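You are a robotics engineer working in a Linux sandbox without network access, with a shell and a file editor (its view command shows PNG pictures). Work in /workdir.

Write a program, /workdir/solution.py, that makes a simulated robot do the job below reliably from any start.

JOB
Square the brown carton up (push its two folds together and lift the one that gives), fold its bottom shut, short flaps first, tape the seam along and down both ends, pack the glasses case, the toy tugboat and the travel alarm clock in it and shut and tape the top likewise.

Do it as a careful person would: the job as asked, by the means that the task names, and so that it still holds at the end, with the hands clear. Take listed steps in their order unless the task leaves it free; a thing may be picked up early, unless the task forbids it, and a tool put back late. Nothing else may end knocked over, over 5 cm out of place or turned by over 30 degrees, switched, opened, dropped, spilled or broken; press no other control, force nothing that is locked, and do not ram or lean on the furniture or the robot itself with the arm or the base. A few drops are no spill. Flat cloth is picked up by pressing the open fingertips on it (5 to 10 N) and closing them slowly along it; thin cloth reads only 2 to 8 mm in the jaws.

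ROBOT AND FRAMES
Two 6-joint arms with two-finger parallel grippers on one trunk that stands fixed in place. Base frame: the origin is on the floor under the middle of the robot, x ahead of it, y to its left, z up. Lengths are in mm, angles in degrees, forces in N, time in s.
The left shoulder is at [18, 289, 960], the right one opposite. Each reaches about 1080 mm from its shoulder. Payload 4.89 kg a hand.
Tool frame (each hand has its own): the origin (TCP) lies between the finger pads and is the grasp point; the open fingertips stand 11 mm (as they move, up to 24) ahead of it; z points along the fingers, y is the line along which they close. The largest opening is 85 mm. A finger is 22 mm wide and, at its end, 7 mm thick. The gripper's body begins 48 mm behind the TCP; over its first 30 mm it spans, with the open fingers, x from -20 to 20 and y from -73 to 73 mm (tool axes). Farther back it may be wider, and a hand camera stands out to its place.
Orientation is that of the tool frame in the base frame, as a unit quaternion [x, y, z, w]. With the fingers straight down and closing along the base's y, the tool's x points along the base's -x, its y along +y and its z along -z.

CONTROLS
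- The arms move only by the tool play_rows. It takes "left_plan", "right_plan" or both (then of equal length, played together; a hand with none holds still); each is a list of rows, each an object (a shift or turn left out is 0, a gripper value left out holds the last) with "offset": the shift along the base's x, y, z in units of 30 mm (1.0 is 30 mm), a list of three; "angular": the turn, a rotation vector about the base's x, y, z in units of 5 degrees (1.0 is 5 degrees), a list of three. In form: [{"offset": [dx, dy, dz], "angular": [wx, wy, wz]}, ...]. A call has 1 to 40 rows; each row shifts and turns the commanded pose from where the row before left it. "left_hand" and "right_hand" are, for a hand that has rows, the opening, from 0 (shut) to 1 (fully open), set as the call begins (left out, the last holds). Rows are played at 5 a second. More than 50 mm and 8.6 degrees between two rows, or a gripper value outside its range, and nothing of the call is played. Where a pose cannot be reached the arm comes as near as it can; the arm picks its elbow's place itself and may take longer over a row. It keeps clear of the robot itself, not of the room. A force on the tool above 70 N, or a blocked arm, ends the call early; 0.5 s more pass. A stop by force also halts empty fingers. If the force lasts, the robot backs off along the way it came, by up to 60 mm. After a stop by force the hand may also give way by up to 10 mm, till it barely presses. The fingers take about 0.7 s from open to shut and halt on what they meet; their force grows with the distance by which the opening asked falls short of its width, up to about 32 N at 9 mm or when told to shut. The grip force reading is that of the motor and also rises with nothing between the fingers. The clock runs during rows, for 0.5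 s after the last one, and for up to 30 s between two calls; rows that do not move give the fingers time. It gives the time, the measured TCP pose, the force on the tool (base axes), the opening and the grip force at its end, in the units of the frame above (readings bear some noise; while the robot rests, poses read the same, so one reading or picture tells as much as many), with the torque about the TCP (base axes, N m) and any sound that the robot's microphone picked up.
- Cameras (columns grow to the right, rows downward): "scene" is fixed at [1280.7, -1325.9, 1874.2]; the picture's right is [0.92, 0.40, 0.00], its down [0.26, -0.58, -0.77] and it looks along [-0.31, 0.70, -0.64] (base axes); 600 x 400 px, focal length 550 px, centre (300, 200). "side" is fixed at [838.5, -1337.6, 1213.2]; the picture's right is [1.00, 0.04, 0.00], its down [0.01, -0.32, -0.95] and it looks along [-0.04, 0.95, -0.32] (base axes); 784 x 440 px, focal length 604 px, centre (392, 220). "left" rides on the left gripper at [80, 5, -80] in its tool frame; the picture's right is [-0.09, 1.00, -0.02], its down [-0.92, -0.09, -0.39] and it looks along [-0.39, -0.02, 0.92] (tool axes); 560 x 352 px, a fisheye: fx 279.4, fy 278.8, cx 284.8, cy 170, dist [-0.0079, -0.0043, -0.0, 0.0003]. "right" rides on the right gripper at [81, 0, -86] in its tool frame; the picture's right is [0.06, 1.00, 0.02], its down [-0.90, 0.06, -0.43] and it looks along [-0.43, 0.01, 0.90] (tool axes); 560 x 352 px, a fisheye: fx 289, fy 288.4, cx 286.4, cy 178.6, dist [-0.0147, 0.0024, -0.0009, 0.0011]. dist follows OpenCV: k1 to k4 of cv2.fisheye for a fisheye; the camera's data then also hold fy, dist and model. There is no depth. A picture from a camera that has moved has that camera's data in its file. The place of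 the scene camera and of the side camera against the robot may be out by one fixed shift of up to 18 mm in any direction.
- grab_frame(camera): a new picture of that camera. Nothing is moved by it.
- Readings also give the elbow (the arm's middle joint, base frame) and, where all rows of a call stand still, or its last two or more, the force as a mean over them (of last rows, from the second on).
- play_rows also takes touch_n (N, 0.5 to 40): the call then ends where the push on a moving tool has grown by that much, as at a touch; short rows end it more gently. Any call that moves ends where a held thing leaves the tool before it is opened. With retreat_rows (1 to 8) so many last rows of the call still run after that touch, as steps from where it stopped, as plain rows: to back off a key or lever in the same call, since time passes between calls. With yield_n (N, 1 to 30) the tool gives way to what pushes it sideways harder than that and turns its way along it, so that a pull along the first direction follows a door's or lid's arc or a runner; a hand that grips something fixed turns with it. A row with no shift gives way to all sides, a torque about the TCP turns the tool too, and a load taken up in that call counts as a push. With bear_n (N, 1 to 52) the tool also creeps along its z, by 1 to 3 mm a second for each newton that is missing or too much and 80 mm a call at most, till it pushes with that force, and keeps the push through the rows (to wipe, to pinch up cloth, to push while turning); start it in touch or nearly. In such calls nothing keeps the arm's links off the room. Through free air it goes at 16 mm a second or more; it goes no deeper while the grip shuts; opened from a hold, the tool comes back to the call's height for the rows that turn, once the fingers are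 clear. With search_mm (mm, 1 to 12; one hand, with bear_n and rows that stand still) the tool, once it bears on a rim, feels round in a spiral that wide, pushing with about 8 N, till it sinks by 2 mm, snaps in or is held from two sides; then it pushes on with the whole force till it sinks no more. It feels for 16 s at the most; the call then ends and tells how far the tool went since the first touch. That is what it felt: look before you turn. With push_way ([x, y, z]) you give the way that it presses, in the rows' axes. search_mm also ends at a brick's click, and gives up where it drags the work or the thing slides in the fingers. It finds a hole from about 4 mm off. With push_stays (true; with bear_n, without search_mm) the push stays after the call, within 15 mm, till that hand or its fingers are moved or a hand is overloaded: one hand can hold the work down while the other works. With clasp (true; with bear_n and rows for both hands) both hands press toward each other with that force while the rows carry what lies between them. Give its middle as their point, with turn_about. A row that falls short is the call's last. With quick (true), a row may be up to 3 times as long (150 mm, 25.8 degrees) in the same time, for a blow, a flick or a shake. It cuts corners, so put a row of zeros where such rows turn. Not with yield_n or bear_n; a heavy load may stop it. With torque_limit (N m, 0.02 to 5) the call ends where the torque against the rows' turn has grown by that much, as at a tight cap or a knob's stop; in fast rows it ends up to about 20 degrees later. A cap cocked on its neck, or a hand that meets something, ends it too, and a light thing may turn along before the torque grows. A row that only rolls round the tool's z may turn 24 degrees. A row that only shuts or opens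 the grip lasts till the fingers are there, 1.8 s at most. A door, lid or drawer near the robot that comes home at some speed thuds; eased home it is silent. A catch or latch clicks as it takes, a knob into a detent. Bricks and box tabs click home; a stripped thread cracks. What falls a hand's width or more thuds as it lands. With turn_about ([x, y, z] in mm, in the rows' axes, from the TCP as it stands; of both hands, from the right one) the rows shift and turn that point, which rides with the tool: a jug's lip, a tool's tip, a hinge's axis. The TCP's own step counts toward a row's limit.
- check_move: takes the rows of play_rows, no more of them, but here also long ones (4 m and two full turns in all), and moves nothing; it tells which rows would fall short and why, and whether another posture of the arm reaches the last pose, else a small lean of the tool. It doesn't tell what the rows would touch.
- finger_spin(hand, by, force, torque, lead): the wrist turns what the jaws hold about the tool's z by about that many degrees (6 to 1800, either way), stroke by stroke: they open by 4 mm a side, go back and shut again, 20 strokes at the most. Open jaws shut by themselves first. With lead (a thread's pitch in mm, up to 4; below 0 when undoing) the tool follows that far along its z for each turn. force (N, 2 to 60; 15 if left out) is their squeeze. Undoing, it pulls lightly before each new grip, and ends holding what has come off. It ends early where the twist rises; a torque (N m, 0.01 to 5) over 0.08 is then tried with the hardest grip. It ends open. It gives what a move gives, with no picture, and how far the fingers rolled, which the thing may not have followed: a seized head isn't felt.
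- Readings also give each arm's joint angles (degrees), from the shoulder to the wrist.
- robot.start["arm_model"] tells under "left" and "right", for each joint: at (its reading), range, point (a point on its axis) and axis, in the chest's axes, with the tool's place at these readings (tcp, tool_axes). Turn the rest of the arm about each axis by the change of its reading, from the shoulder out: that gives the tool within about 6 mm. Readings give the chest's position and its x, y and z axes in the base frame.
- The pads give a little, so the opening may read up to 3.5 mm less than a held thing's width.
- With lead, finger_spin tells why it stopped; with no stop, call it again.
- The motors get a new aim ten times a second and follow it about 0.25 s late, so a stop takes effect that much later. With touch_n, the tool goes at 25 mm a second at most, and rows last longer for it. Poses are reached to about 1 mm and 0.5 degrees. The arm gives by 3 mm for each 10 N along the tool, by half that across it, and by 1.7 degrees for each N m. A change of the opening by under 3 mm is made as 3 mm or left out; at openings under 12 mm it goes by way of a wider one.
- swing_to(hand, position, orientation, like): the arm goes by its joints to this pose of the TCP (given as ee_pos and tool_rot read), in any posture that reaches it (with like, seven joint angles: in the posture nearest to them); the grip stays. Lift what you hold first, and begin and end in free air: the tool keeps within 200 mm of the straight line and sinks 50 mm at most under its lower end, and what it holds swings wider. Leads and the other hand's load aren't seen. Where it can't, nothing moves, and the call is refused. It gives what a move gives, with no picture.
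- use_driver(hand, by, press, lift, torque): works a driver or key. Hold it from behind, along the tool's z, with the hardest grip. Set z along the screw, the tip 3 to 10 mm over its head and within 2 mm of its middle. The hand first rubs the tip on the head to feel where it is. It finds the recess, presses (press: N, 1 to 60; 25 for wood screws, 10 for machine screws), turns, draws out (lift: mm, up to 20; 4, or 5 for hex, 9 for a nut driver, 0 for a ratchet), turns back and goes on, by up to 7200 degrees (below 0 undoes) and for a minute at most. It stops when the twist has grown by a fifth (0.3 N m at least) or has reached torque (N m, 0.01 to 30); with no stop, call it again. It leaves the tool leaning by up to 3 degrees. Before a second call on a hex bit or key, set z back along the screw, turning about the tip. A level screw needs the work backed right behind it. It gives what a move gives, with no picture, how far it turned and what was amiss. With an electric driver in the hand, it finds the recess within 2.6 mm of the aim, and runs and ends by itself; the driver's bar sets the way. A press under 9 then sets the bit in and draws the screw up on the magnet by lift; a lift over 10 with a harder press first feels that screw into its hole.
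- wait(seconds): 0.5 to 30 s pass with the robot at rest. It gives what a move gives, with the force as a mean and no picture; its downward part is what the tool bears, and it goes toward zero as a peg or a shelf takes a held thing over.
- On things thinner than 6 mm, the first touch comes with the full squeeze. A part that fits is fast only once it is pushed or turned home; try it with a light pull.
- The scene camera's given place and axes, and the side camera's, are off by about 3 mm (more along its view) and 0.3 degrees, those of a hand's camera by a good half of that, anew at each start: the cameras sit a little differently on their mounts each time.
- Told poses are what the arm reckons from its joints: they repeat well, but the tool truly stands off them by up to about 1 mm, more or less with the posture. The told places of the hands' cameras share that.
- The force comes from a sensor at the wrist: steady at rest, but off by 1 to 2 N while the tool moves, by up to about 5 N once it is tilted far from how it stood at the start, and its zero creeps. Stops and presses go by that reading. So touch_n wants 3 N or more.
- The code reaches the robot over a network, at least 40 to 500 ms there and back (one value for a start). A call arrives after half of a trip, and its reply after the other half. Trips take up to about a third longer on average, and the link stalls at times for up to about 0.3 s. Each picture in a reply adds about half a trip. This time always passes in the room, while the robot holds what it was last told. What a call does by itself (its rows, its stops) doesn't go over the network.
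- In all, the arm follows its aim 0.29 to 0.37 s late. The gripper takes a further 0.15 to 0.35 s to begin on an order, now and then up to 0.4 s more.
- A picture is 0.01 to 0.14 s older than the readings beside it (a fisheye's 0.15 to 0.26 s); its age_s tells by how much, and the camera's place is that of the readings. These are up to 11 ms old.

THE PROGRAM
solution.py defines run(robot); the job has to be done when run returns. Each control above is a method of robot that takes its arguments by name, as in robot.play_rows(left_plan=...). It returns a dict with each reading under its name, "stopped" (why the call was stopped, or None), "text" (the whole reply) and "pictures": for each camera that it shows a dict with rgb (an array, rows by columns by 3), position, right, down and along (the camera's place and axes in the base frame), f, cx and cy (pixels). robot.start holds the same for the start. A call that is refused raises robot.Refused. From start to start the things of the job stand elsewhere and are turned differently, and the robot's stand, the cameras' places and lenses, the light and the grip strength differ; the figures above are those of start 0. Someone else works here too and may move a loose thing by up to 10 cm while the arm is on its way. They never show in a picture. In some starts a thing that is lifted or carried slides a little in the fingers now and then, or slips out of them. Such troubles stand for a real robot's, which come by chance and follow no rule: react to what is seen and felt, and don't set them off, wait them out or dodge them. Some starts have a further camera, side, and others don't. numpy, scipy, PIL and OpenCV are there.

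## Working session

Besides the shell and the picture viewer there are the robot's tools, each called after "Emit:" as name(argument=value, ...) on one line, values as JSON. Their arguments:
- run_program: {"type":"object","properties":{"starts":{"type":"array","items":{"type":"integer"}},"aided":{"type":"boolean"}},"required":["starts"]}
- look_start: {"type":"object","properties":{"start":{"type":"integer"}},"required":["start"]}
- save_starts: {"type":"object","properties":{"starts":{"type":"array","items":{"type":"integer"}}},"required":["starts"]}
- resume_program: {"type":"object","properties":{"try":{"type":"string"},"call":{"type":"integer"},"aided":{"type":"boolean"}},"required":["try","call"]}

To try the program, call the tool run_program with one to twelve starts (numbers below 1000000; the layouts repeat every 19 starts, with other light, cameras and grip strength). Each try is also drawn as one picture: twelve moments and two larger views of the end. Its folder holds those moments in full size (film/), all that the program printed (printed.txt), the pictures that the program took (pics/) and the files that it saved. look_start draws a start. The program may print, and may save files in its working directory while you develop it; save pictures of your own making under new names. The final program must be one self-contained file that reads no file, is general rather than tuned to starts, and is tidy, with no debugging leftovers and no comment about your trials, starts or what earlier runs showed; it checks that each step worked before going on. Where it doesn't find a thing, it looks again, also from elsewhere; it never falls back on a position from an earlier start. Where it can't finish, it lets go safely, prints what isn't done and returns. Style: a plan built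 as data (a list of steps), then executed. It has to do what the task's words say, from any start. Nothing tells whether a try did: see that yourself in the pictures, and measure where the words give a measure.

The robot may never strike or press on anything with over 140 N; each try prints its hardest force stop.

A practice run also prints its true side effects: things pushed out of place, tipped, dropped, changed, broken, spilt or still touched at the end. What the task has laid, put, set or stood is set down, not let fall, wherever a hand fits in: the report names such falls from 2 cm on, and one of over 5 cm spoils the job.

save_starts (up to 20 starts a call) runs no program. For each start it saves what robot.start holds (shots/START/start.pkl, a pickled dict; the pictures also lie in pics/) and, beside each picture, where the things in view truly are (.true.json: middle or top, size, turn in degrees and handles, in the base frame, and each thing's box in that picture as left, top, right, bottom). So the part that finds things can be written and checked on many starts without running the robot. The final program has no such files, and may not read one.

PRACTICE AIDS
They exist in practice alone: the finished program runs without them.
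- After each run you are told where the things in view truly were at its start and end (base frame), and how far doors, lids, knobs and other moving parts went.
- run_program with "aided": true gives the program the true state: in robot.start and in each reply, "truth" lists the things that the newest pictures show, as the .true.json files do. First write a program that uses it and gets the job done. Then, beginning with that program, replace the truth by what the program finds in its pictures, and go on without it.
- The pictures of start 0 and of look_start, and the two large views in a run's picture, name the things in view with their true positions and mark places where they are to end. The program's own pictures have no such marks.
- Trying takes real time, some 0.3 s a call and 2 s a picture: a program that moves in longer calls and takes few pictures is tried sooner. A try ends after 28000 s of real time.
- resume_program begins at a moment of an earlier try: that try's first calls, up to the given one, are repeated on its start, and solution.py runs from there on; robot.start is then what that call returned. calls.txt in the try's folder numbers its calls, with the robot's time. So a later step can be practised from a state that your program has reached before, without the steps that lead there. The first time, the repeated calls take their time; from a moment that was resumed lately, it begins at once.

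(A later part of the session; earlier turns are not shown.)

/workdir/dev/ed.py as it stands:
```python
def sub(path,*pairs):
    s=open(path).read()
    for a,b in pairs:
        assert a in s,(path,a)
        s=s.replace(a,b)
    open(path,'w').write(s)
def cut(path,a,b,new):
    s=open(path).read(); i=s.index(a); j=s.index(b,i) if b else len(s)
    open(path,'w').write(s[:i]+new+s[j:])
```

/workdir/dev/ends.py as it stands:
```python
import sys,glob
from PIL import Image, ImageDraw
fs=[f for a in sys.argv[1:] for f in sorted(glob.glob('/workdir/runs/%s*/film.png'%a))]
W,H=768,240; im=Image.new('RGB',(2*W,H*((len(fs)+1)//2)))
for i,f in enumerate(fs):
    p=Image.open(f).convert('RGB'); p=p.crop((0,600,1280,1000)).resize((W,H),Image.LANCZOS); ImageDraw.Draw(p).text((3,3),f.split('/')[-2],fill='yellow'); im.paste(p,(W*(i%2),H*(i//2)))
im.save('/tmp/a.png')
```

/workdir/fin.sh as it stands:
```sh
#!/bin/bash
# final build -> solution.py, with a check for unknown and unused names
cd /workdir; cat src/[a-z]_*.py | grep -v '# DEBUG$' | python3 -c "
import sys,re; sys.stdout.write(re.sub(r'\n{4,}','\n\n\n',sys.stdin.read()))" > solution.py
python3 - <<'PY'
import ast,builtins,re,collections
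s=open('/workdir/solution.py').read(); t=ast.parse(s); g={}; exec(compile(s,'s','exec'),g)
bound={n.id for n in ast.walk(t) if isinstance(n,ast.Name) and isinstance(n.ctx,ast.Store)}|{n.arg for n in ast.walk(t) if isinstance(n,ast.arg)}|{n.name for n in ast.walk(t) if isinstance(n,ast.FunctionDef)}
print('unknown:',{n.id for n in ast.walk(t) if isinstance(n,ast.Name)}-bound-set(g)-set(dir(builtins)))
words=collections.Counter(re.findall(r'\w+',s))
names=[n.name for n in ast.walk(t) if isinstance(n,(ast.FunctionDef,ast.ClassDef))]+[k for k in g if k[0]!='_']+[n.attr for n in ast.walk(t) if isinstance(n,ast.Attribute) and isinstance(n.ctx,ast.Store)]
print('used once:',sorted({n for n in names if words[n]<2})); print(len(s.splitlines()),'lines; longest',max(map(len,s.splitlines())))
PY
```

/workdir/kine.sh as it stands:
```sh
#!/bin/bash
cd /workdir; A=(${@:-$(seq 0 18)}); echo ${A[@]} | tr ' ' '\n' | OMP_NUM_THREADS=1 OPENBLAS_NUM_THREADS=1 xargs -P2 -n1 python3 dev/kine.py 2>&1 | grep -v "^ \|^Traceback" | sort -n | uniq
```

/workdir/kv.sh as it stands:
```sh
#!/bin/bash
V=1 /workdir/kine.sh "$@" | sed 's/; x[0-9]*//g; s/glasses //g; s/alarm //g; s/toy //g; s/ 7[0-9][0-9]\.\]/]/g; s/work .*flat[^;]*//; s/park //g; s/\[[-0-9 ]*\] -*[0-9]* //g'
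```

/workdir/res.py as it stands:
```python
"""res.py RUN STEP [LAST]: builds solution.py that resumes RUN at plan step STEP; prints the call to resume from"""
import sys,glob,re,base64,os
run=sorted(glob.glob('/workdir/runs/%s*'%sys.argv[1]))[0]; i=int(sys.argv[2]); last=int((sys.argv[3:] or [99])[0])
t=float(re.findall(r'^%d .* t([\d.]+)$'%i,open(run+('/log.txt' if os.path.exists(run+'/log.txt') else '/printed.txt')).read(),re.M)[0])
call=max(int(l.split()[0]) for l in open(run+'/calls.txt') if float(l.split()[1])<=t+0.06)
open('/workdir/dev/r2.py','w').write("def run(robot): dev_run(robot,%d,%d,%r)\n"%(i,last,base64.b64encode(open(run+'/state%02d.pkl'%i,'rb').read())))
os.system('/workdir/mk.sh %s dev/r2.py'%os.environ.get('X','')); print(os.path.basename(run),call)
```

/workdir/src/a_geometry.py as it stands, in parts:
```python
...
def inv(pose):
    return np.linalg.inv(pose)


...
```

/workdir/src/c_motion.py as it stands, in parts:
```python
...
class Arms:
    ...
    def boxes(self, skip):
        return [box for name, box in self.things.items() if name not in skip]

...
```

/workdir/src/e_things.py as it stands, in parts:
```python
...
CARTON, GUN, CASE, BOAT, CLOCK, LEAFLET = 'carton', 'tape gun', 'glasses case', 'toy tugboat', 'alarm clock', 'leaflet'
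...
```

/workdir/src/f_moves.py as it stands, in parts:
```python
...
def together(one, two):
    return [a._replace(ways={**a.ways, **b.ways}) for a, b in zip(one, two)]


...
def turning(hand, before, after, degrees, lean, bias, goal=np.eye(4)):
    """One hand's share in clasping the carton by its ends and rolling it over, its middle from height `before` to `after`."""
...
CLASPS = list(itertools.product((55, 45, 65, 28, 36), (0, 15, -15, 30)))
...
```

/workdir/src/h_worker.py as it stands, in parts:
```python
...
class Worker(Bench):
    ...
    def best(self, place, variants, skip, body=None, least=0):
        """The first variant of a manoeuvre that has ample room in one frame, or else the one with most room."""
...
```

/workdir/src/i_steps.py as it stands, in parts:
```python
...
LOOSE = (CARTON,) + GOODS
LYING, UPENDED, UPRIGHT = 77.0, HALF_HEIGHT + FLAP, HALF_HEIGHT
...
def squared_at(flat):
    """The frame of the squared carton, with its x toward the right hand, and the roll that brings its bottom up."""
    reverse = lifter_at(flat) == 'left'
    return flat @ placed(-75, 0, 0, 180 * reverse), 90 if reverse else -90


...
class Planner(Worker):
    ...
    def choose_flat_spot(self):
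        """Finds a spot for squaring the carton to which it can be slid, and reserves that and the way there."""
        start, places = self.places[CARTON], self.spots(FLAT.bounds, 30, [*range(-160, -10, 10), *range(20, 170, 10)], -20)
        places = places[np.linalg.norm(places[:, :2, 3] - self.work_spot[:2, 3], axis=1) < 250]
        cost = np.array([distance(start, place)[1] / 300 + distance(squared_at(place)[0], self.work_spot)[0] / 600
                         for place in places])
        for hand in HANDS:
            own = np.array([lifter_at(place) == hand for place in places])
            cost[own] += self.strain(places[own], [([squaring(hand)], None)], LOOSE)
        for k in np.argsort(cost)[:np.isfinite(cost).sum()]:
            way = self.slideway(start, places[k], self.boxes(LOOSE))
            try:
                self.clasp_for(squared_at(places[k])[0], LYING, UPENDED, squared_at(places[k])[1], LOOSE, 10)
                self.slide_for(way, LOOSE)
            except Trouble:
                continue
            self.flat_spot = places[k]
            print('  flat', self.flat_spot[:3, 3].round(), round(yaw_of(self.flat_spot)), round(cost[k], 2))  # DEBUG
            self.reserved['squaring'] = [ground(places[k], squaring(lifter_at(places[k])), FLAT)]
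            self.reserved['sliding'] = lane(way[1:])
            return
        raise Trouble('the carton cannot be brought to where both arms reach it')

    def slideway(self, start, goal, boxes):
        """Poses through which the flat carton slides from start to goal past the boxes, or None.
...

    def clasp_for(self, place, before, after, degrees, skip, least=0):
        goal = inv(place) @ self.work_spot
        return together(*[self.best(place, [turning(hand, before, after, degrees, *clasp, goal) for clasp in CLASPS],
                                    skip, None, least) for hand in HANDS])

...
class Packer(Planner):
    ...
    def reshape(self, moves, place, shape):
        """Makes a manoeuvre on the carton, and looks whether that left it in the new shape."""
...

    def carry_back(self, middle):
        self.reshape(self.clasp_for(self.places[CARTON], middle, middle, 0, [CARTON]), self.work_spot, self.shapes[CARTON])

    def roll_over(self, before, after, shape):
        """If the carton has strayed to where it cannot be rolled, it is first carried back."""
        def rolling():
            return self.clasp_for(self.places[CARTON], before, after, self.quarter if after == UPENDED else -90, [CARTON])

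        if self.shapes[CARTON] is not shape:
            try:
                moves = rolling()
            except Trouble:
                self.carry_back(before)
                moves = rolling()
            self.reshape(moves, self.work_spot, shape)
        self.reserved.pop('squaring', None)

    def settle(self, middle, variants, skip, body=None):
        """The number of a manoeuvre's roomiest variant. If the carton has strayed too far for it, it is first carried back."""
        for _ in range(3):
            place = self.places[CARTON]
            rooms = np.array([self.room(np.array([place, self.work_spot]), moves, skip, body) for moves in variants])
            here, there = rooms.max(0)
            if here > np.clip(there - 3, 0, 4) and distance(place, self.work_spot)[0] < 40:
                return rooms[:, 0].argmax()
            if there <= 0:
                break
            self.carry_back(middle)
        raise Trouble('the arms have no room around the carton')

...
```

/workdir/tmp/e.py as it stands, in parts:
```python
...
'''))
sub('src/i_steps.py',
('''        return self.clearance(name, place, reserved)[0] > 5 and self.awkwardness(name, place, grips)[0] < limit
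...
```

```bash
cd /workdir && python3 - <<'E'
import sys; sys.path.insert(0,'dev')
from ed import sub
sub('src/i_steps.py',
("""            way = self.slideway(start, places[k], self.boxes(LOOSE))
            try:
                self.clasp_for(squared_at(places[k])[0], LYING, UPENDED, squared_at(places[k])[1], LOOSE, 10)
""","""            way, (squared, quarter) = self.slideway(start, places[k], self.boxes(LOOSE)), squared_at(places[k])
            try:
                self.clasp_for(squared, self.work_spot, LYING, UPENDED, quarter, LOOSE, 10)
"""),
("""    def clasp_for(self, place, before, after, degrees, skip, least=0):
        goal = inv(place) @ self.work_spot
        return together(*[self.best(place, [turning(hand, before, after, degrees, *clasp, goal) for clasp in CLASPS],
""","""    def clasp_for(self, place, goal, before, after, degrees, skip, least=0):
        return together(*[self.best(place, [turning(hand, before, after, degrees, *clasp, inv(place) @ goal) for clasp in CLASPS],
"""),
("""    def carry_back(self, middle):
        self.reshape(self.clasp_for(self.places[CARTON], middle, middle, 0, [CARTON]), self.work_spot, self.shapes[CARTON])
""","""    def carry_back(self, spot, middle):
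        self.reshape(self.clasp_for(self.places[CARTON], spot, middle, middle, 0, [CARTON]), spot, self.shapes[CARTON])
"""),
("""            return self.clasp_for(self.places[CARTON], before, after, self.quarter if after == UPENDED else -90, [CARTON])

""","""            return self.clasp_for(self.places[CARTON], self.work_spot, before, after, degrees, [CARTON])

        spot, degrees = (squared_at(self.flat_spot)[0], self.quarter) if after == UPENDED else (self.work_spot, -90)
"""),
("self.carry_back(before)","self.carry_back(spot, before)"),
("self.carry_back(middle)","self.carry_back(self.work_spot, middle)"))
E
grep -n "clasp_for\|carry_back" dev/*.py | cut -c1-100 | head -5; python3 res.py 081_start224 6 7
```

```text
dev/mb.py:7:D=K.carry_back
dev/mb.py:9:K.carry_back=cb
081_start224 333
```

Emit:
resume_program(try="081_start224", call=333, aided=true)

```text
start 224: the program ran to its end; ended at 1136 s after 49 calls; force stops 0; side effects: none; picture: runs/082_start224/film.png
truly, at the start (base frame, mm): brown carton middle [883.0, 82.0, 731.0], turned 119.0 degrees; glasses case middle [603.0, 250.0, 745.0], turned -145.0 degrees; brown carton inside top [919.0, 102.0, 808.0], turned 119.0 degrees; toy tugboat middle [703.0, -50.0, 751.0], turned 24.0 degrees; travel alarm clock middle [614.0, 59.0, 756.0], turned -160.0 degrees; brown carton right top flap middle [721.0, 205.0, 734.0], turned to -0.0 degrees (shut 90.0, open 0.0); brown carton back top flap middle [735.0, 172.0, 740.0], turned to 0.0 degrees (shut 90.0, open 0.0); brown carton right wall middle [794.0, 244.0, 734.0], turned to 2.0 degrees (shut 90.0, open 0.0); brown carton back wall middle [811.0, 213.0, 740.0], turned to 178.0 degrees (shut 90.0, open 0.0);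 leaflet middle [878.0, 473.0, 862.0], turned 1.0 degrees; brown carton back bottom flap middle [886.0, 255.0, 740.0], turned to 0.0 degrees (shut 90.0, open 0.0)
truly, at the end (base frame, mm): brown carton middle [647.0, 140.0, 853.0], turned 145.0 degrees; glasses case middle [464.0, 464.0, 745.0], turned -120.0 degrees; brown carton inside top [603.0, 77.0, 895.0], turned 145.0 degrees; toy tugboat middle [582.0, 462.0, 751.0], turned 76.0 degrees; travel alarm clock middle [857.0, 266.0, 756.0], turned 120.0 degrees; brown carton back bottom flap middle [558.0, 15.0, 940.0], turned to 0.3 degrees (shut 90.0, open 0.0); brown carton front bottom flap middle [647.0, 140.0, 940.0], turned to 0.2 degrees (shut 90.0, open 0.0); brown carton left bottom flap middle [664.0, 34.0, 909.0], turned to 73.1 degrees (shut 90.0, open 0.0); brown carton right bottom flap middle [541.0, 121.0, 908.0], turned to 74.1 degrees (shut 90.0, open 0.0); brown carton back wall middle [558.0, 15.0, 853.0], turned to 90.4 degrees (shut 90.0, open 0.0); brown carton left wall middle [694.0, 13.0, 853.0], turned to 89.6 degrees (shut 90.0, open 0.0); brown carton right wall middle [511.0, 142.0, 853.0], turned to 89.6 degrees (shut 90.0, open 0.0); brown carton back top flap middle [558.0, 15.0, 767.0], turned to 0.4 degrees (shut 90.0, open 0.0); brown carton left top flap middle [694.0, 13.0, 771.0], turned to 0.3 degrees (shut 90.0, open 0.0); brown carton right top flap middle [511.0, 142.0, 771.0], turned to -0.1 degrees (shut 90.0, open 0.0)
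truly, parts that move: brown carton right top flap turns from 90 (shut) to 0 (open) degrees: -0 at the start, -0.1 to -0 on the way, -0.1 at the end; brown carton back top flap turns from 90 (shut) to 0 (open) degrees: 0 at the start, 0 to 0.5 on the way, 0.4 at the end; brown carton right wall turns from 90 (shut) to 0 (open) degrees: 2 at the start, 2 to 134.9 on the way, 89.6 at the end; brown carton back wall turns from 90 (shut) to 0 (open) degrees: 178 at the start, 45.1 to 178 on the way, 90.4 at the end; brown carton back bottom flap turns from 90 (shut) to 0 (open) degrees: 0 at the start, 0 to 0.3 on the way, 0.3 at the end; brown carton front top flap turns from 90 (shut) to 0 (open) degrees: 0 at the start, 0 to 0.7 on the way, 0.7 at the end; brown carton left top flap turns from 90 (shut) to 0 (open) degrees: 0 at the start, 0 to 0.4 on the way, 0.3 at the end; brown carton left wall turns from 90 (shut) to 0 (open) degrees: 2 at the start, 2 to 134.9 on the way, 89.6 at the end
```

```bash
cd /workdir && timeout 570 ./kv.sh 2>&1 | cut -c1-28 | tr '\n' ';'
```

```text
0 ok sim 974 cpu 27 ; case l;1 ok sim 1059 cpu 29 ; case ;2 ok sim 988 cpu 37 ; case l;3 ok sim 1126 cpu 27 ; case ;4 ok sim 956 cpu 28 ; case l;5 ok sim 1034 cpu 37 ; case ;6 ok sim 1073 cpu 30 ; case ;7 ok sim 1151 cpu 28 ; case ;8 ok sim 1035 cpu 20 ; case ;9 ok sim 959 cpu 34 ; case l;10 ok sim 984 cpu 25 ; case ;11 ok sim 1212 cpu 27 ; case;12 ok sim 956 cpu 28 ; case ;13 ok sim 974 cpu 36 ; case ;14 ok sim 977 cpu 25 ; case ;15 ok sim 1337 cpu 28 ; case;16 ok sim 1043 cpu 24 ; case;17 ok sim 951 cpu 25 ; tugbo;18 ok sim 1083 cpu 26 ; case;
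```

```bash
cd /workdir && ./fin.sh && mkdir -p bak/083 && cp -r src solution.py bak/083/; wc -l solution.py; awk 'length>130' solution.py | wc -l; grep -c -E "DEBUG|truth|pickle" solution.py
```

```text
unknown: {'trouble'}
used once: ['run']
1978 lines; longest 130
1978 solution.py
0
0
```

Emit:
run_program(starts=[272,273,274,275,276,277,278,279,280,281,282,283])

```text
start 272: the program ran to its end; ended at 1725 s after 507 calls; force stops 0; side effects: none; picture: runs/083_start272/film.png
truly, at the start (base frame, mm): brown carton middle [768.0, -248.0, 712.0], turned -34.0 degrees; glasses case middle [659.0, 38.0, 726.0], turned 44.0 degrees; brown carton inside top [745.0, -283.0, 789.0], turned -34.0 degrees; toy tugboat middle [703.0, -63.0, 732.0], turned 179.0 degrees; travel alarm clock middle [539.0, -96.0, 737.0], turned -84.0 degrees; brown carton left bottom flap middle [693.0, -297.0, 718.0], turned to 0.0 degrees (shut 90.0, open 0.0); brown carton front bottom flap middle [720.0, -319.0, 712.0], turned to 0.0 degrees (shut 90.0, open 0.0); brown carton left top flap middle [785.0, -160.0, 718.0], turned to 0.0 degrees (shut 90.0, open 0.0)
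truly, at the end (base frame, mm): brown carton middle [702.0, -26.0, 760.0], turned -49.0 degrees; glasses case middle [598.0, -82.0, 733.0], turned 129.0 degrees; brown carton inside top [645.0, -77.0, 718.0], turned -49.0 degrees; toy tugboat middle [661.0, -41.0, 738.0], turned -46.0 degrees; travel alarm clock middle [700.0, -138.0, 744.0], turned -139.0 degrees
truly, parts that move: brown carton left bottom flap turns from 90 (shut) to 0 (open) degrees: 0 at the start, -0.1 to 123.8 on the way, 89.7 at the end; brown carton front bottom flap turns from 90 (shut) to 0 (open) degrees: 0 at the start, 0 to 90.3 on the way, 90 at the end; brown carton left top flap turns from 90 (shut) to 0 (open) degrees: 0 at the start, -0.1 to 122.7 on the way, 89.9 at the end; brown carton front top flap turns from 90 (shut) to 0 (open) degrees: 0 at the start, 0 to 90.3 on the way, 90.2 at the end; brown carton left wall turns from 90 (shut) to 0 (open) degrees: 2 at the start, 2 to 135 on the way, 89.9 at the end; brown carton back top flap turns from 90 (shut) to 0 (open) degrees: 0 at the start, 0 to 90.3 on the way, 90.2 at the end; brown carton back wall turns from 90 (shut) to 0 (open) degrees: 178 at the start, 45 to 178 on the way, 90.1 at the end; brown carton right top flap turns from 90 (shut) to 0 (open) degrees: -0 at the start, -0.1 to 123.2 on the way, 89.9 at the end
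The carton is packed, shut and taped.

start 273: the program ran to its end; ended at 1674 s after 589 calls; force stops 0; side effects: none; picture: runs/083_start273/film.png
truly, at the start (base frame, mm): brown carton middle [849.0, -256.0, 719.0], turned -50.0 degrees; glasses case middle [608.0, 9.0, 733.0], turned -156.0 degrees; brown carton inside top [817.0, -282.0, 795.0], turned -50.0 degrees; toy tugboat middle [803.0, -33.0, 739.0], turned -137.0 degrees; travel alarm clock middle [674.0, -100.0, 744.0], turned 56.0 degrees; brown carton left bottom flap middle [763.0, -281.0, 725.0], turned to 0.0 degrees (shut 90.0, open 0.0); brown carton front bottom flap middle [783.0, -311.0, 719.0], turned to 0.0 degrees (shut 90.0, open 0.0); brown carton back bottom flap middle [879.0, -426.0, 728.0], turned to 0.0 degrees (shut 90.0, open 0.0)
truly, at the end (base frame, mm): brown carton middle [636.0, 35.0, 767.0], turned -45.0 degrees; glasses case middle [536.0, -27.0, 740.0], turned 133.0 degrees; brown carton inside top [581.0, -20.0, 725.0], turned -45.0 degrees; toy tugboat middle [599.0, 16.0, 745.0], turned 139.0 degrees; travel alarm clock middle [644.0, -79.0, 751.0], turned 45.0 degrees
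truly, parts that move: brown carton left bottom flap turns from 90 (shut) to 0 (open) degrees: 0 at the start, 0 to 123.8 on the way, 89.7 at the end; brown carton front bottom flap turns from 90 (shut) to 0 (open) degrees: 0 at the start, 0 to 90.3 on the way, 90 at the end; brown carton back bottom flap turns from 90 (shut) to 0 (open) degrees: 0 at the start, 0 to 90.3 on the way, 90 at the end; brown carton left top flap turns from 90 (shut) to 0 (open) degrees: 0 at the start, -0.1 to 123.9 on the way, 89.9 at the end; brown carton front top flap turns from 90 (shut) to 0 (open) degrees: 0 at the start, 0 to 90.3 on the way, 90.2 at the end; brown carton left wall turns from 90 (shut) to 0 (open) degrees: 2 at the start, 2 to 134.8 on the way, 89.8 at the end; brown carton back top flap turns from 90 (shut) to 0 (open) degrees: 0 at the start, 0 to 90.3 on the way, 90.2 at the end; brown carton back wall turns from 90 (shut) to 0 (open) degrees: 178 at the start, 45.2 to 178 on the way, 90.2 at the end
The carton is packed, shut and taped.

start 274: the program ran to its end; ended at 1570 s after 518 calls; force stops 0; side effects: none; picture: runs/083_start274/film.png
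truly, at the start (base frame, mm): brown carton middle [840.0, -325.0, 718.0], turned -56.0 degrees; glasses case middle [692.0, -242.0, 733.0], turned -129.0 degrees; brown carton inside top [805.0, -349.0, 795.0], turned -56.0 degrees; toy tugboat middle [720.0, -53.0, 739.0], turned 131.0 degrees; travel alarm clock middle [843.0, -151.0, 744.0], turned 12.0 degrees; brown carton left bottom flap middle [752.0, -342.0, 725.0], turned to 0.0 degrees (shut 90.0, open 0.0); brown carton front bottom flap middle [769.0, -374.0, 718.0], turned to 0.0 degrees (shut 90.0, open 0.0); brown carton back bottom flap middle [853.0, -498.0, 727.0], turned to 0.0 degrees (shut 90.0, open 0.0); brown carton left wall middle [821.0, -296.0, 725.0], turned to 2.0 degrees (shut 90.0, open 0.0); brown carton right bottom flap middle [876.0, -524.0, 721.0], turned to -0.0 degrees (shut 90.0, open 0.0)
truly, at the end (base frame, mm): brown carton middle [677.0, -39.0, 767.0], turned -50.0 degrees; glasses case middle [573.0, -95.0, 740.0], turned -52.0 degrees; brown carton inside top [619.0, -88.0, 724.0], turned -50.0 degrees; toy tugboat middle [638.0, -55.0, 744.0], turned 131.0 degrees; travel alarm clock middle [672.0, -151.0, 751.0], turned -140.0 degrees
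truly, parts that move: brown carton left bottom flap turns from 90 (shut) to 0 (open) degrees: 0 at the start, 0 to 123.4 on the way, 89.7 at the end; brown carton front bottom flap turns from 90 (shut) to 0 (open) degrees: 0 at the start, 0 to 90.3 on the way, 90 at the end; brown carton back bottom flap turns from 90 (shut) to 0 (open) degrees: 0 at the start, 0 to 90.3 on the way, 90 at the end; brown carton left wall turns from 90 (shut) to 0 (open) degrees: 2 at the start, 2 to 135 on the way, 89.8 at the end; brown carton right bottom flap turns from 90 (shut) to 0 (open) degrees: -0 at the start, -0 to 122 on the way, 89.7 at the end; brown carton left top flap turns from 90 (shut) to 0 (open) degrees: 0 at the start, 0 to 122.8 on the way, 90 at the end; brown carton front top flap turns from 90 (shut) to 0 (open) degrees: 0 at the start, 0 to 90.3 on the way, 90.3 at the end; brown carton back wall turns from 90 (shut) to 0 (open) degrees: 178 at the start, 45 to 178 on the way, 90.2 at the end
The carton is packed, shut and taped.

start 275: the program ran to its end; ended at 1470 s after 513 calls; force stops 0; side effects: none; picture: runs/083_start275/film.png
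truly, at the start (base frame, mm): brown carton middle [725.0, -188.0, 713.0], turned -17.0 degrees; glasses case middle [758.0, 83.0, 727.0], turned -45.0 degrees; brown carton inside top [712.0, -228.0, 790.0], turned -17.0 degrees; toy tugboat middle [643.0, 39.0, 733.0], turned 132.0 degrees; travel alarm clock middle [588.0, -27.0, 738.0], turned 1.0 degrees; brown carton left bottom flap middle [667.0, -256.0, 720.0], turned to 0.0 degrees (shut 90.0, open 0.0); brown carton front bottom flap middle [699.0, -271.0, 713.0], turned to 0.0 degrees (shut 90.0, open 0.0); brown carton back bottom flap middle [842.0, -316.0, 722.0], turned to 0.0 degrees (shut 90.0, open 0.0); brown carton left wall middle [691.0, -178.0, 720.0], turned to 2.0 degrees (shut 90.0, open 0.0); brown carton right bottom flap middle [877.0, -322.0, 716.0], turned to -0.0 degrees (shut 90.0, open 0.0); brown carton left top flap middle [716.0, -99.0, 720.0], turned to 0.0 degrees (shut 90.0, open 0.0); brown carton front top flap middle [751.0, -106.0, 713.0], turned to 0.0 degrees (shut 90.0, open 0.0); brown carton back wall middle [868.0, -233.0, 722.0], turned to 178.0 degrees (shut 90.0, open 0.0); brown carton right wall middle [902.0, -244.0, 716.0], turned to 2.0 degrees (shut 90.0, open 0.0)
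truly, at the end (base frame, mm): brown carton middle [642.0, 31.0, 761.0], turned -44.0 degrees; glasses case middle [541.0, -31.0, 735.0], turned 134.0 degrees; brown carton inside top [588.0, -24.0, 719.0], turned -44.0 degrees; toy tugboat middle [603.0, 12.0, 739.0], turned 135.0 degrees; travel alarm clock middle [647.0, -82.0, 746.0], turned 45.0 degrees
truly, parts that move: brown carton left bottom flap turns from 90 (shut) to 0 (open) degrees: 0 at the start, -0.1 to 123.1 on the way, 89.7 at the end; brown carton front bottom flap turns from 90 (shut) to 0 (open) degrees: 0 at the start, 0 to 90.3 on the way, 90 at the end; brown carton back bottom flap turns from 90 (shut) to 0 (open) degrees: 0 at the start, 0 to 90.3 on the way, 90 at the end; brown carton left wall turns from 90 (shut) to 0 (open) degrees: 2 at the start, 2 to 135 on the way, 89.7 at the end; brown carton right bottom flap turns from 90 (shut) to 0 (open) degrees: -0 at the start, -0 to 122.7 on the way, 89.7 at the end; brown carton left top flap turns from 90 (shut) to 0 (open) degrees: 0 at the start, -0.1 to 122.4 on the way, 89.9 at the end; brown carton front top flap turns from 90 (shut) to 0 (open) degrees: 0 at the start, -0.1 to 90.3 on the way, 90.3 at the end; brown carton back wall turns from 90 (shut) to 0 (open) degrees: 178 at the start, 45 to 178 on the way, 90.3 at the end
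The carton is packed, shut and taped.

start 276: the program ran to its end; ended at 1643 s after 512 calls; force stops 0; side effects: none; picture: runs/083_start276/film.png
truly, at the start (base frame, mm): brown carton middle [806.0, -244.0, 719.0], turned -24.0 degrees; glasses case middle [734.0, 91.0, 734.0], turned 164.0 degrees; brown carton inside top [789.0, -283.0, 796.0], turned -24.0 degrees; toy tugboat middle [560.0, -31.0, 740.0], turned -27.0 degrees; travel alarm clock middle [640.0, -160.0, 745.0], turned 4.0 degrees; brown carton left bottom flap middle [740.0, -305.0, 726.0], turned to 0.0 degrees (shut 90.0, open 0.0); brown carton front bottom flap middle [771.0, -323.0, 719.0], turned to 0.0 degrees (shut 90.0, open 0.0); brown carton left wall middle [774.0, -230.0, 726.0], turned to 2.0 degrees (shut 90.0, open 0.0); brown carton left top flap middle [807.0, -155.0, 726.0], turned to 0.0 degrees (shut 90.0, open 0.0); brown carton back bottom flap middle [908.0, -384.0, 728.0], turned to 0.0 degrees (shut 90.0, open 0.0); brown carton front top flap middle [841.0, -166.0, 719.0], turned to 0.0 degrees (shut 90.0, open 0.0)
truly, at the end (base frame, mm): brown carton middle [662.0, 43.0, 768.0], turned -45.0 degrees; glasses case middle [562.0, -21.0, 741.0], turned 133.0 degrees; brown carton inside top [607.0, -12.0, 725.0], turned -45.0 degrees; toy tugboat middle [625.0, 23.0, 745.0], turned 136.0 degrees; travel alarm clock middle [669.0, -75.0, 752.0], turned -134.0 degrees
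truly, parts that move: brown carton left bottom flap turns from 90 (shut) to 0 (open) degrees: 0 at the start, 0 to 123.6 on the way, 89.7 at the end; brown carton front bottom flap turns from 90 (shut) to 0 (open) degrees: 0 at the start, 0 to 90.3 on the way, 90 at the end; brown carton left wall turns from 90 (shut) to 0 (open) degrees: 2 at the start, 2 to 135 on the way, 89.7 at the end; brown carton left top flap turns from 90 (shut) to 0 (open) degrees: 0 at the start, 0 to 121.4 on the way, 89.9 at the end; brown carton back bottom flap turns from 90 (shut) to 0 (open) degrees: 0 at the start, 0 to 90.3 on the way, 90 at the end; brown carton front top flap turns from 90 (shut) to 0 (open) degrees: 0 at the start, 0 to 90.3 on the way, 90.2 at the end; brown carton back top flap turns from 90 (shut) to 0 (open) degrees: 0 at the start, 0 to 90.3 on the way, 90.2 at the end; brown carton right top flap turns from 90 (shut) to 0 (open) degrees: -0 at the start, -0.1 to 123.2 on the way, 89.9 at the end
Could not put aside what is in the way: stopped in row 7 (left hand): the held thing left the tool.
The carton is packed, shut and taped.

start 277: the program ran to its end; ended at 1767 s after 591 calls; force stops 0; side effects: none; picture: runs/083_start277/film.png
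truly, at the start (base frame, mm): brown carton middle [698.0, 188.0, 721.0], turned -12.0 degrees; glasses case middle [437.0, -26.0, 735.0], turned -9.0 degrees; brown carton inside top [689.0, 147.0, 798.0], turned -12.0 degrees; toy tugboat middle [475.0, 148.0, 741.0], turned 106.0 degrees; travel alarm clock middle [593.0, -22.0, 746.0], turned 133.0 degrees; brown carton left top flap middle [681.0, 276.0, 728.0], turned to 0.0 degrees (shut 90.0, open 0.0); brown carton left bottom flap middle [647.0, 114.0, 728.0], turned to 0.0 degrees (shut 90.0, open 0.0); brown carton front bottom flap middle [680.0, 103.0, 721.0], turned to 0.0 degrees (shut 90.0, open 0.0); leaflet middle [785.0, 485.0, 852.0], turned -3.0 degrees; brown carton left wall middle [664.0, 195.0, 728.0], turned to 2.0 degrees (shut 90.0, open 0.0); brown carton front top flap middle [716.0, 272.0, 721.0], turned to 0.0 degrees (shut 90.0, open 0.0); brown carton back bottom flap middle [827.0, 72.0, 730.0], turned to 0.0 degrees (shut 90.0, open 0.0); brown carton right bottom flap middle [862.0, 69.0, 724.0], turned to -0.0 degrees (shut 90.0, open 0.0)
truly, at the end (base frame, mm): brown carton middle [488.0, 37.0, 769.0], turned 149.0 degrees; glasses case middle [482.0, 85.0, 742.0], turned 148.0 degrees; brown carton inside top [527.0, 103.0, 727.0], turned 149.0 degrees; toy tugboat middle [536.0, 141.0, 747.0], turned 151.0 degrees; travel alarm clock middle [599.0, 59.0, 754.0], turned 60.0 degrees; brown carton back top flap middle [547.0, 137.0, 817.0], turned to 90.3 degrees (shut 90.0, open 0.0); brown carton right top flap middle [464.0, 141.0, 814.0], turned to 89.9 degrees (shut 90.0, open 0.0)
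truly, parts that move: brown carton left top flap turns from 90 (shut) to 0 (open) degrees: 0 at the start, -0.1 to 123.8 on the way, 89.9 at the end; brown carton left bottom flap turns from 90 (shut) to 0 (open) degrees: 0 at the start, -0.1 to 122.2 on the way, 89.7 at the end; brown carton front bottom flap turns from 90 (shut) to 0 (open) degrees: 0 at the start, 0 to 90.3 on the way, 90 at the end; brown carton left wall turns from 90 (shut) to 0 (open) degrees: 2 at the start, 2 to 135 on the way, 89.9 at the end; brown carton front top flap turns from 90 (shut) to 0 (open) degrees: 0 at the start, 0 to 90.3 on the way, 90.2 at the end; brown carton back bottom flap turns from 90 (shut) to 0 (open) degrees: 0 at the start, 0 to 90.3 on the way, 90 at the end; brown carton right bottom flap turns from 90 (shut) to 0 (open) degrees: -0 at the start, -0 to 124 on the way, 89.7 at the end; brown carton back top flap turns from 90 (shut) to 0 (open) degrees: 0 at the start, 0 to 90.3 on the way, 90.3 at the end
The carton is packed, shut and taped.

start 278: the program ran to its end; ended at 1618 s after 472 calls; force stops 0; side effects: none; picture: runs/083_start278/film.png
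truly, at the start (base frame, mm): brown carton middle [790.0, -383.0, 720.0], turned -73.0 degrees; glasses case middle [725.0, -138.0, 734.0], turned 63.0 degrees; brown carton inside top [750.0, -396.0, 796.0], turned -73.0 degrees; toy tugboat middle [748.0, 46.0, 740.0], turned -45.0 degrees; travel alarm clock middle [617.0, -247.0, 745.0], turned 178.0 degrees; brown carton back bottom flap middle [753.0, -552.0, 729.0], turned to 0.0 degrees (shut 90.0, open 0.0); brown carton front bottom flap middle [708.0, -409.0, 720.0], turned to 0.0 degrees (shut 90.0, open 0.0); brown carton left bottom flap middle [701.0, -375.0, 726.0], turned to 0.0 degrees (shut 90.0, open 0.0); brown carton right bottom flap middle [767.0, -585.0, 722.0], turned to -0.0 degrees (shut 90.0, open 0.0); brown carton back wall middle [835.0, -526.0, 729.0], turned to 178.0 degrees (shut 90.0, open 0.0); brown carton left wall middle [780.0, -350.0, 726.0], turned to 2.0 degrees (shut 90.0, open 0.0); brown carton right wall middle [846.0, -560.0, 722.0], turned to 2.0 degrees (shut 90.0, open 0.0)
truly, at the end (base frame, mm): brown carton middle [602.0, -35.0, 768.0], turned -35.0 degrees; glasses case middle [514.0, -117.0, 741.0], turned 143.0 degrees; brown carton inside top [558.0, -97.0, 726.0], turned -35.0 degrees; toy tugboat middle [569.0, -64.0, 746.0], turned 146.0 degrees; travel alarm clock middle [624.0, -149.0, 752.0], turned 54.0 degrees
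truly, parts that move: brown carton back bottom flap turns from 90 (shut) to 0 (open) degrees: 0 at the start, 0 to 90.3 on the way, 90 at the end; brown carton front bottom flap turns from 90 (shut) to 0 (open) degrees: 0 at the start, 0 to 90.3 on the way, 90 at the end; brown carton left bottom flap turns from 90 (shut) to 0 (open) degrees: 0 at the start, -0.1 to 123.7 on the way, 89.7 at the end; brown carton right bottom flap turns from 90 (shut) to 0 (open) degrees: -0 at the start, -0.1 to 122.8 on the way, 89.7 at the end; brown carton back wall turns from 90 (shut) to 0 (open) degrees: 178 at the start, 45 to 178 on the way, 90.1 at the end; brown carton left wall turns from 90 (shut) to 0 (open) degrees: 2 at the start, 2 to 135 on the way, 89.9 at the end; brown carton right wall turns from 90 (shut) to 0 (open) degrees: 2 at the start, 2 to 135 on the way, 89.9 at the end; brown carton left top flap turns from 90 (shut) to 0 (open) degrees: 0 at the start, -0.1 to 121.3 on the way, 89.9 at the end
The carton is packed, shut and taped.

start 279: the program ran to its end; ended at 1463 s after 499 calls; force stops 0; side effects: none; picture: runs/083_start279/film.png
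truly, at the start (base frame, mm): brown carton middle [509.0, -57.0, 713.0], turned -140.0 degrees; glasses case middle [855.0, 132.0, 728.0], turned -32.0 degrees; brown carton inside top [482.0, -25.0, 790.0], turned -140.0 degrees; toy tugboat middle [699.0, 25.0, 734.0], turned 158.0 degrees; travel alarm clock middle [763.0, -65.0, 739.0], turned -102.0 degrees; brown carton back top flap middle [450.0, -220.0, 722.0], turned to 0.0 degrees (shut 90.0, open 0.0); brown carton front top flap middle [565.0, -123.0, 713.0], turned to 0.0 degrees (shut 90.0, open 0.0); brown carton back wall middle [395.0, -154.0, 722.0], turned to 178.0 degrees (shut 90.0, open 0.0); brown carton left top flap middle [589.0, -98.0, 720.0], turned to 0.0 degrees (shut 90.0, open 0.0); brown carton left wall middle [536.0, -35.0, 720.0], turned to 2.0 degrees (shut 90.0, open 0.0); brown carton back bottom flap middle [339.0, -88.0, 722.0], turned to 0.0 degrees (shut 90.0, open 0.0); brown carton left bottom flap middle [483.0, 28.0, 720.0], turned to 0.0 degrees (shut 90.0, open 0.0); leaflet middle [800.0, -356.0, 844.0], turned -137.0 degrees; brown carton front bottom flap middle [453.0, 9.0, 713.0], turned to 0.0 degrees (shut 90.0, open 0.0)
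truly, at the end (base frame, mm): brown carton middle [633.0, 4.0, 762.0], turned -45.0 degrees; glasses case middle [535.0, -63.0, 735.0], turned -48.0 degrees; brown carton inside top [579.0, -50.0, 719.0], turned -45.0 degrees; toy tugboat middle [593.0, -16.0, 739.0], turned -42.0 degrees; travel alarm clock middle [638.0, -115.0, 746.0], turned -135.0 degrees
truly, parts that move: brown carton back top flap turns from 90 (shut) to 0 (open) degrees: 0 at the start, 0 to 90.3 on the way, 90.2 at the end; brown carton front top flap turns from 90 (shut) to 0 (open) degrees: 0 at the start, 0 to 90.2 on the way, 90.2 at the end; brown carton back wall turns from 90 (shut) to 0 (open) degrees: 178 at the start, 45 to 178 on the way, 90.2 at the end; brown carton left top flap turns from 90 (shut) to 0 (open) degrees: 0 at the start, -0.2 to 121.7 on the way, 89.9 at the end; brown carton left wall turns from 90 (shut) to 0 (open) degrees: 2 at the start, 2 to 135 on the way, 89.8 at the end; brown carton back bottom flap turns from 90 (shut) to 0 (open) degrees: 0 at the start, 0 to 90.3 on the way, 90 at the end; brown carton left bottom flap turns from 90 (shut) to 0 (open) degrees: 0 at the start, -0.2 to 122.5 on the way, 89.7 at the end; brown carton front bottom flap turns from 90 (shut) to 0 (open) degrees: 0 at the start, 0 to 90.3 on the way, 90 at the end
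The carton is packed, shut and taped.

start 280: the program ran to its end; ended at 1490 s after 505 calls; force stops 0; side effects: none; picture: runs/083_start280/film.png
truly, at the start (base frame, mm): brown carton middle [808.0, -401.0, 720.0], turned -27.0 degrees; glasses case middle [745.0, -108.0, 734.0], turned 168.0 degrees; brown carton inside top [789.0, -439.0, 797.0], turned -27.0 degrees; toy tugboat middle [597.0, -177.0, 740.0], turned 80.0 degrees; travel alarm clock middle [499.0, -120.0, 745.0], turned 47.0 degrees; brown carton left bottom flap middle [739.0, -459.0, 727.0], turned to 0.0 degrees (shut 90.0, open 0.0); brown carton left wall middle [776.0, -386.0, 727.0], turned to 2.0 degrees (shut 90.0, open 0.0); brown carton front bottom flap middle [769.0, -479.0, 720.0], turned to 0.0 degrees (shut 90.0, open 0.0)
truly, at the end (base frame, mm): brown carton middle [678.0, -64.0, 768.0], turned -45.0 degrees; glasses case middle [579.0, -128.0, 742.0], turned 133.0 degrees; brown carton inside top [623.0, -119.0, 726.0], turned -45.0 degrees; toy tugboat middle [641.0, -85.0, 746.0], turned 136.0 degrees; travel alarm clock middle [681.0, -176.0, 753.0], turned 45.0 degrees
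truly, parts that move: brown carton left bottom flap turns from 90 (shut) to 0 (open) degrees: 0 at the start, 0 to 122.5 on the way, 89.7 at the end; brown carton left wall turns from 90 (shut) to 0 (open) degrees: 2 at the start, 2 to 135 on the way, 89.8 at the end; brown carton front bottom flap turns from 90 (shut) to 0 (open) degrees: 0 at the start, 0 to 90.3 on the way, 90 at the end; brown carton left top flap turns from 90 (shut) to 0 (open) degrees: 0 at the start, 0 to 121.6 on the way, 90 at the end; brown carton front top flap turns from 90 (shut) to 0 (open) degrees: 0 at the start, 0 to 90.3 on the way, 90.3 at the end; brown carton back top flap turns from 90 (shut) to 0 (open) degrees: 0 at the start, 0 to 90.3 on the way, 90.2 at the end; brown carton back wall turns from 90 (shut) to 0 (open) degrees: 178 at the start, 45 to 178 on the way, 90.2 at the end; brown carton right top flap turns from 90 (shut) to 0 (open) degrees: -0 at the start, -0.1 to 123 on the way, 90 at the end
The carton is packed, shut and taped.

start 281: the program ran to its end; ended at 1869 s after 646 calls; force stops 0; side effects: none; picture: runs/083_start281/film.png
truly, at the start (base frame, mm): brown carton middle [883.0, 82.0, 731.0], turned 119.0 degrees; glasses case middle [603.0, 250.0, 745.0], turned -145.0 degrees; brown carton inside top [919.0, 102.0, 808.0], turned 119.0 degrees; toy tugboat middle [703.0, -50.0, 751.0], turned 24.0 degrees; travel alarm clock middle [614.0, 59.0, 756.0], turned -160.0 degrees; brown carton right top flap middle [721.0, 205.0, 734.0], turned to -0.0 degrees (shut 90.0, open 0.0); brown carton back top flap middle [735.0, 172.0, 740.0], turned to 0.0 degrees (shut 90.0, open 0.0); brown carton back wall middle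 [811.0, 213.0, 740.0], turned to 178.0 degrees (shut 90.0, open 0.0); leaflet middle [878.0, 473.0, 862.0], turned 1.0 degrees
truly, at the end (base frame, mm): brown carton middle [552.0, 21.0, 779.0], turned 145.0 degrees; glasses case middle [550.0, 66.0, 752.0], turned -37.0 degrees; brown carton inside top [596.0, 84.0, 737.0], turned 145.0 degrees; toy tugboat middle [605.0, 120.0, 757.0], turned 148.0 degrees; travel alarm clock middle [666.0, 36.0, 764.0], turned 55.0 degrees; brown carton right top flap middle [536.0, 126.0, 823.0], turned to 90.0 degrees (shut 90.0, open 0.0); brown carton back top flap middle [618.0, 116.0, 827.0], turned to 90.3 degrees (shut 90.0, open 0.0)
truly, parts that move: brown carton right top flap turns from 90 (shut) to 0 (open) degrees: -0 at the start, -0.1 to 123.2 on the way, 90 at the end; brown carton back top flap turns from 90 (shut) to 0 (open) degrees: 0 at the start, 0 to 90.3 on the way, 90.3 at the end; brown carton back wall turns from 90 (shut) to 0 (open) degrees: 178 at the start, 45 to 178 on the way, 90.2 at the end; brown carton front top flap turns from 90 (shut) to 0 (open) degrees: 0 at the start, 0 to 90.3 on the way, 90.3 at the end; brown carton left top flap turns from 90 (shut) to 0 (open) degrees: 0 at the start, 0 to 122.1 on the way, 90 at the end; brown carton left wall turns from 90 (shut) to 0 (open) degrees: 2 at the start, 2 to 135 on the way, 89.8 at the end; brown carton right bottom flap turns from 90 (shut) to 0 (open) degrees: -0 at the start, -0 to 122.9 on the way, 89.7 at the end; brown carton back bottom flap turns from 90 (shut) to 0 (open) degrees: 0 at the start, 0 to 90.3 on the way, 90 at the end
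The carton is packed, shut and taped.

start 282: the program ran to its end; ended at 2052 s after 681 calls; force stops 0; side effects: none; picture: runs/083_start282/film.png
truly, at the start (base frame, mm): brown carton middle [850.0, -231.0, 720.0], turned -50.0 degrees; glasses case middle [557.0, -55.0, 734.0], turned -6.0 degrees; brown carton inside top [818.0, -258.0, 797.0], turned -50.0 degrees; toy tugboat middle [716.0, 57.0, 740.0], turned 29.0 degrees; travel alarm clock middle [824.0, -58.0, 745.0], turned -33.0 degrees; brown carton left bottom flap middle [764.0, -257.0, 727.0], turned to 0.0 degrees (shut 90.0, open 0.0); brown carton front bottom flap middle [783.0, -286.0, 720.0], turned to 0.0 degrees (shut 90.0, open 0.0); brown carton back bottom flap middle [879.0, -402.0, 729.0], turned to 0.0 degrees (shut 90.0, open 0.0); brown carton right bottom flap middle [904.0, -426.0, 723.0], turned to -0.0 degrees (shut 90.0, open 0.0); brown carton left wall middle [828.0, -204.0, 727.0], turned to 2.0 degrees (shut 90.0, open 0.0)
truly, at the end (base frame, mm): brown carton middle [665.0, -7.0, 768.0], turned -49.0 degrees; glasses case middle [560.0, -62.0, 742.0], turned -52.0 degrees; brown carton inside top [607.0, -57.0, 726.0], turned -49.0 degrees; toy tugboat middle [623.0, -22.0, 746.0], turned -46.0 degrees; travel alarm clock middle [663.0, -122.0, 753.0], turned -139.0 degrees
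truly, parts that move: brown carton left bottom flap turns from 90 (shut) to 0 (open) degrees: 0 at the start, 0 to 122.2 on the way, 89.7 at the end; brown carton front bottom flap turns from 90 (shut) to 0 (open) degrees: 0 at the start, 0 to 90.3 on the way, 90 at the end; brown carton back bottom flap turns from 90 (shut) to 0 (open) degrees: 0 at the start, 0 to 90.3 on the way, 90 at the end; brown carton right bottom flap turns from 90 (shut) to 0 (open) degrees: -0 at the start, -0.1 to 122.8 on the way, 89.7 at the end; brown carton left wall turns from 90 (shut) to 0 (open) degrees: 2 at the start, 2 to 134.8 on the way, 89.9 at the end; brown carton left top flap turns from 90 (shut) to 0 (open) degrees: 0 at the start, -0.1 to 121.9 on the way, 89.9 at the end; brown carton front top flap turns from 90 (shut) to 0 (open) degrees: 0 at the start, 0 to 90.3 on the way, 90.3 at the end; brown carton back top flap turns from 90 (shut) to 0 (open) degrees: 0 at the start, 0 to 90.3 on the way, 90.2 at the end
Could not tape the bottom: stopped in row 39 (right hand): the held thing left the tool.
Could not tape the bottom: something is in the way of the left hand.
Could not tape the top: the tape gun sits askew in the hand.
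The carton is packed, shut and taped.

start 283: the program ran to its end; ended at 1494 s after 474 calls; force stops 0; side effects: none; picture: runs/083_start283/film.png
truly, at the start (base frame, mm): brown carton middle [760.0, -193.0, 720.0], turned -21.0 degrees; glasses case middle [803.0, 134.0, 734.0], turned 161.0 degrees; brown carton inside top [745.0, -232.0, 797.0], turned -21.0 degrees; toy tugboat middle [617.0, 20.0, 740.0], turned -103.0 degrees; travel alarm clock middle [561.0, -97.0, 745.0], turned 88.0 degrees; brown carton left bottom flap middle [697.0, -257.0, 726.0], turned to 0.0 degrees (shut 90.0, open 0.0); brown carton front bottom flap middle [729.0, -274.0, 720.0], turned to 0.0 degrees (shut 90.0, open 0.0); brown carton left wall middle [727.0, -180.0, 726.0], turned to 2.0 degrees (shut 90.0, open 0.0)
truly, at the end (base frame, mm): brown carton middle [664.0, 37.0, 768.0], turned -45.0 degrees; glasses case middle [563.0, -27.0, 741.0], turned 132.0 degrees; brown carton inside top [609.0, -17.0, 726.0], turned -45.0 degrees; toy tugboat middle [627.0, 15.0, 746.0], turned 137.0 degrees; travel alarm clock middle [668.0, -77.0, 752.0], turned 44.0 degrees
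truly, parts that move: brown carton left bottom flap turns from 90 (shut) to 0 (open) degrees: 0 at the start, -0.1 to 124.4 on the way, 89.7 at the end; brown carton front bottom flap turns from 90 (shut) to 0 (open) degrees: 0 at the start, 0 to 90.3 on the way, 90 at the end; brown carton left wall turns from 90 (shut) to 0 (open) degrees: 2 at the start, 2 to 135 on the way, 89.8 at the end; brown carton left top flap turns from 90 (shut) to 0 (open) degrees: 0 at the start, -0.1 to 122 on the way, 89.9 at the end; brown carton front top flap turns from 90 (shut) to 0 (open) degrees: 0 at the start, 0 to 90.3 on the way, 90.3 at the end; brown carton back top flap turns from 90 (shut) to 0 (open) degrees: 0 at the start, 0 to 90.3 on the way, 90.2 at the end; brown carton back wall turns from 90 (shut) to 0 (open) degrees: 178 at the start, 45 to 178 on the way, 90.2 at the end; brown carton right wall turns from 90 (shut) to 0 (open) degrees: 2 at the start, 2 to 135 on the way, 89.8 at the end
The carton is packed, shut and taped.
```

```bash
cd /workdir; python3 dev/ends.py 083; cmp solution.py runs/083_start283/solution.py && echo same
```

```text
same
```

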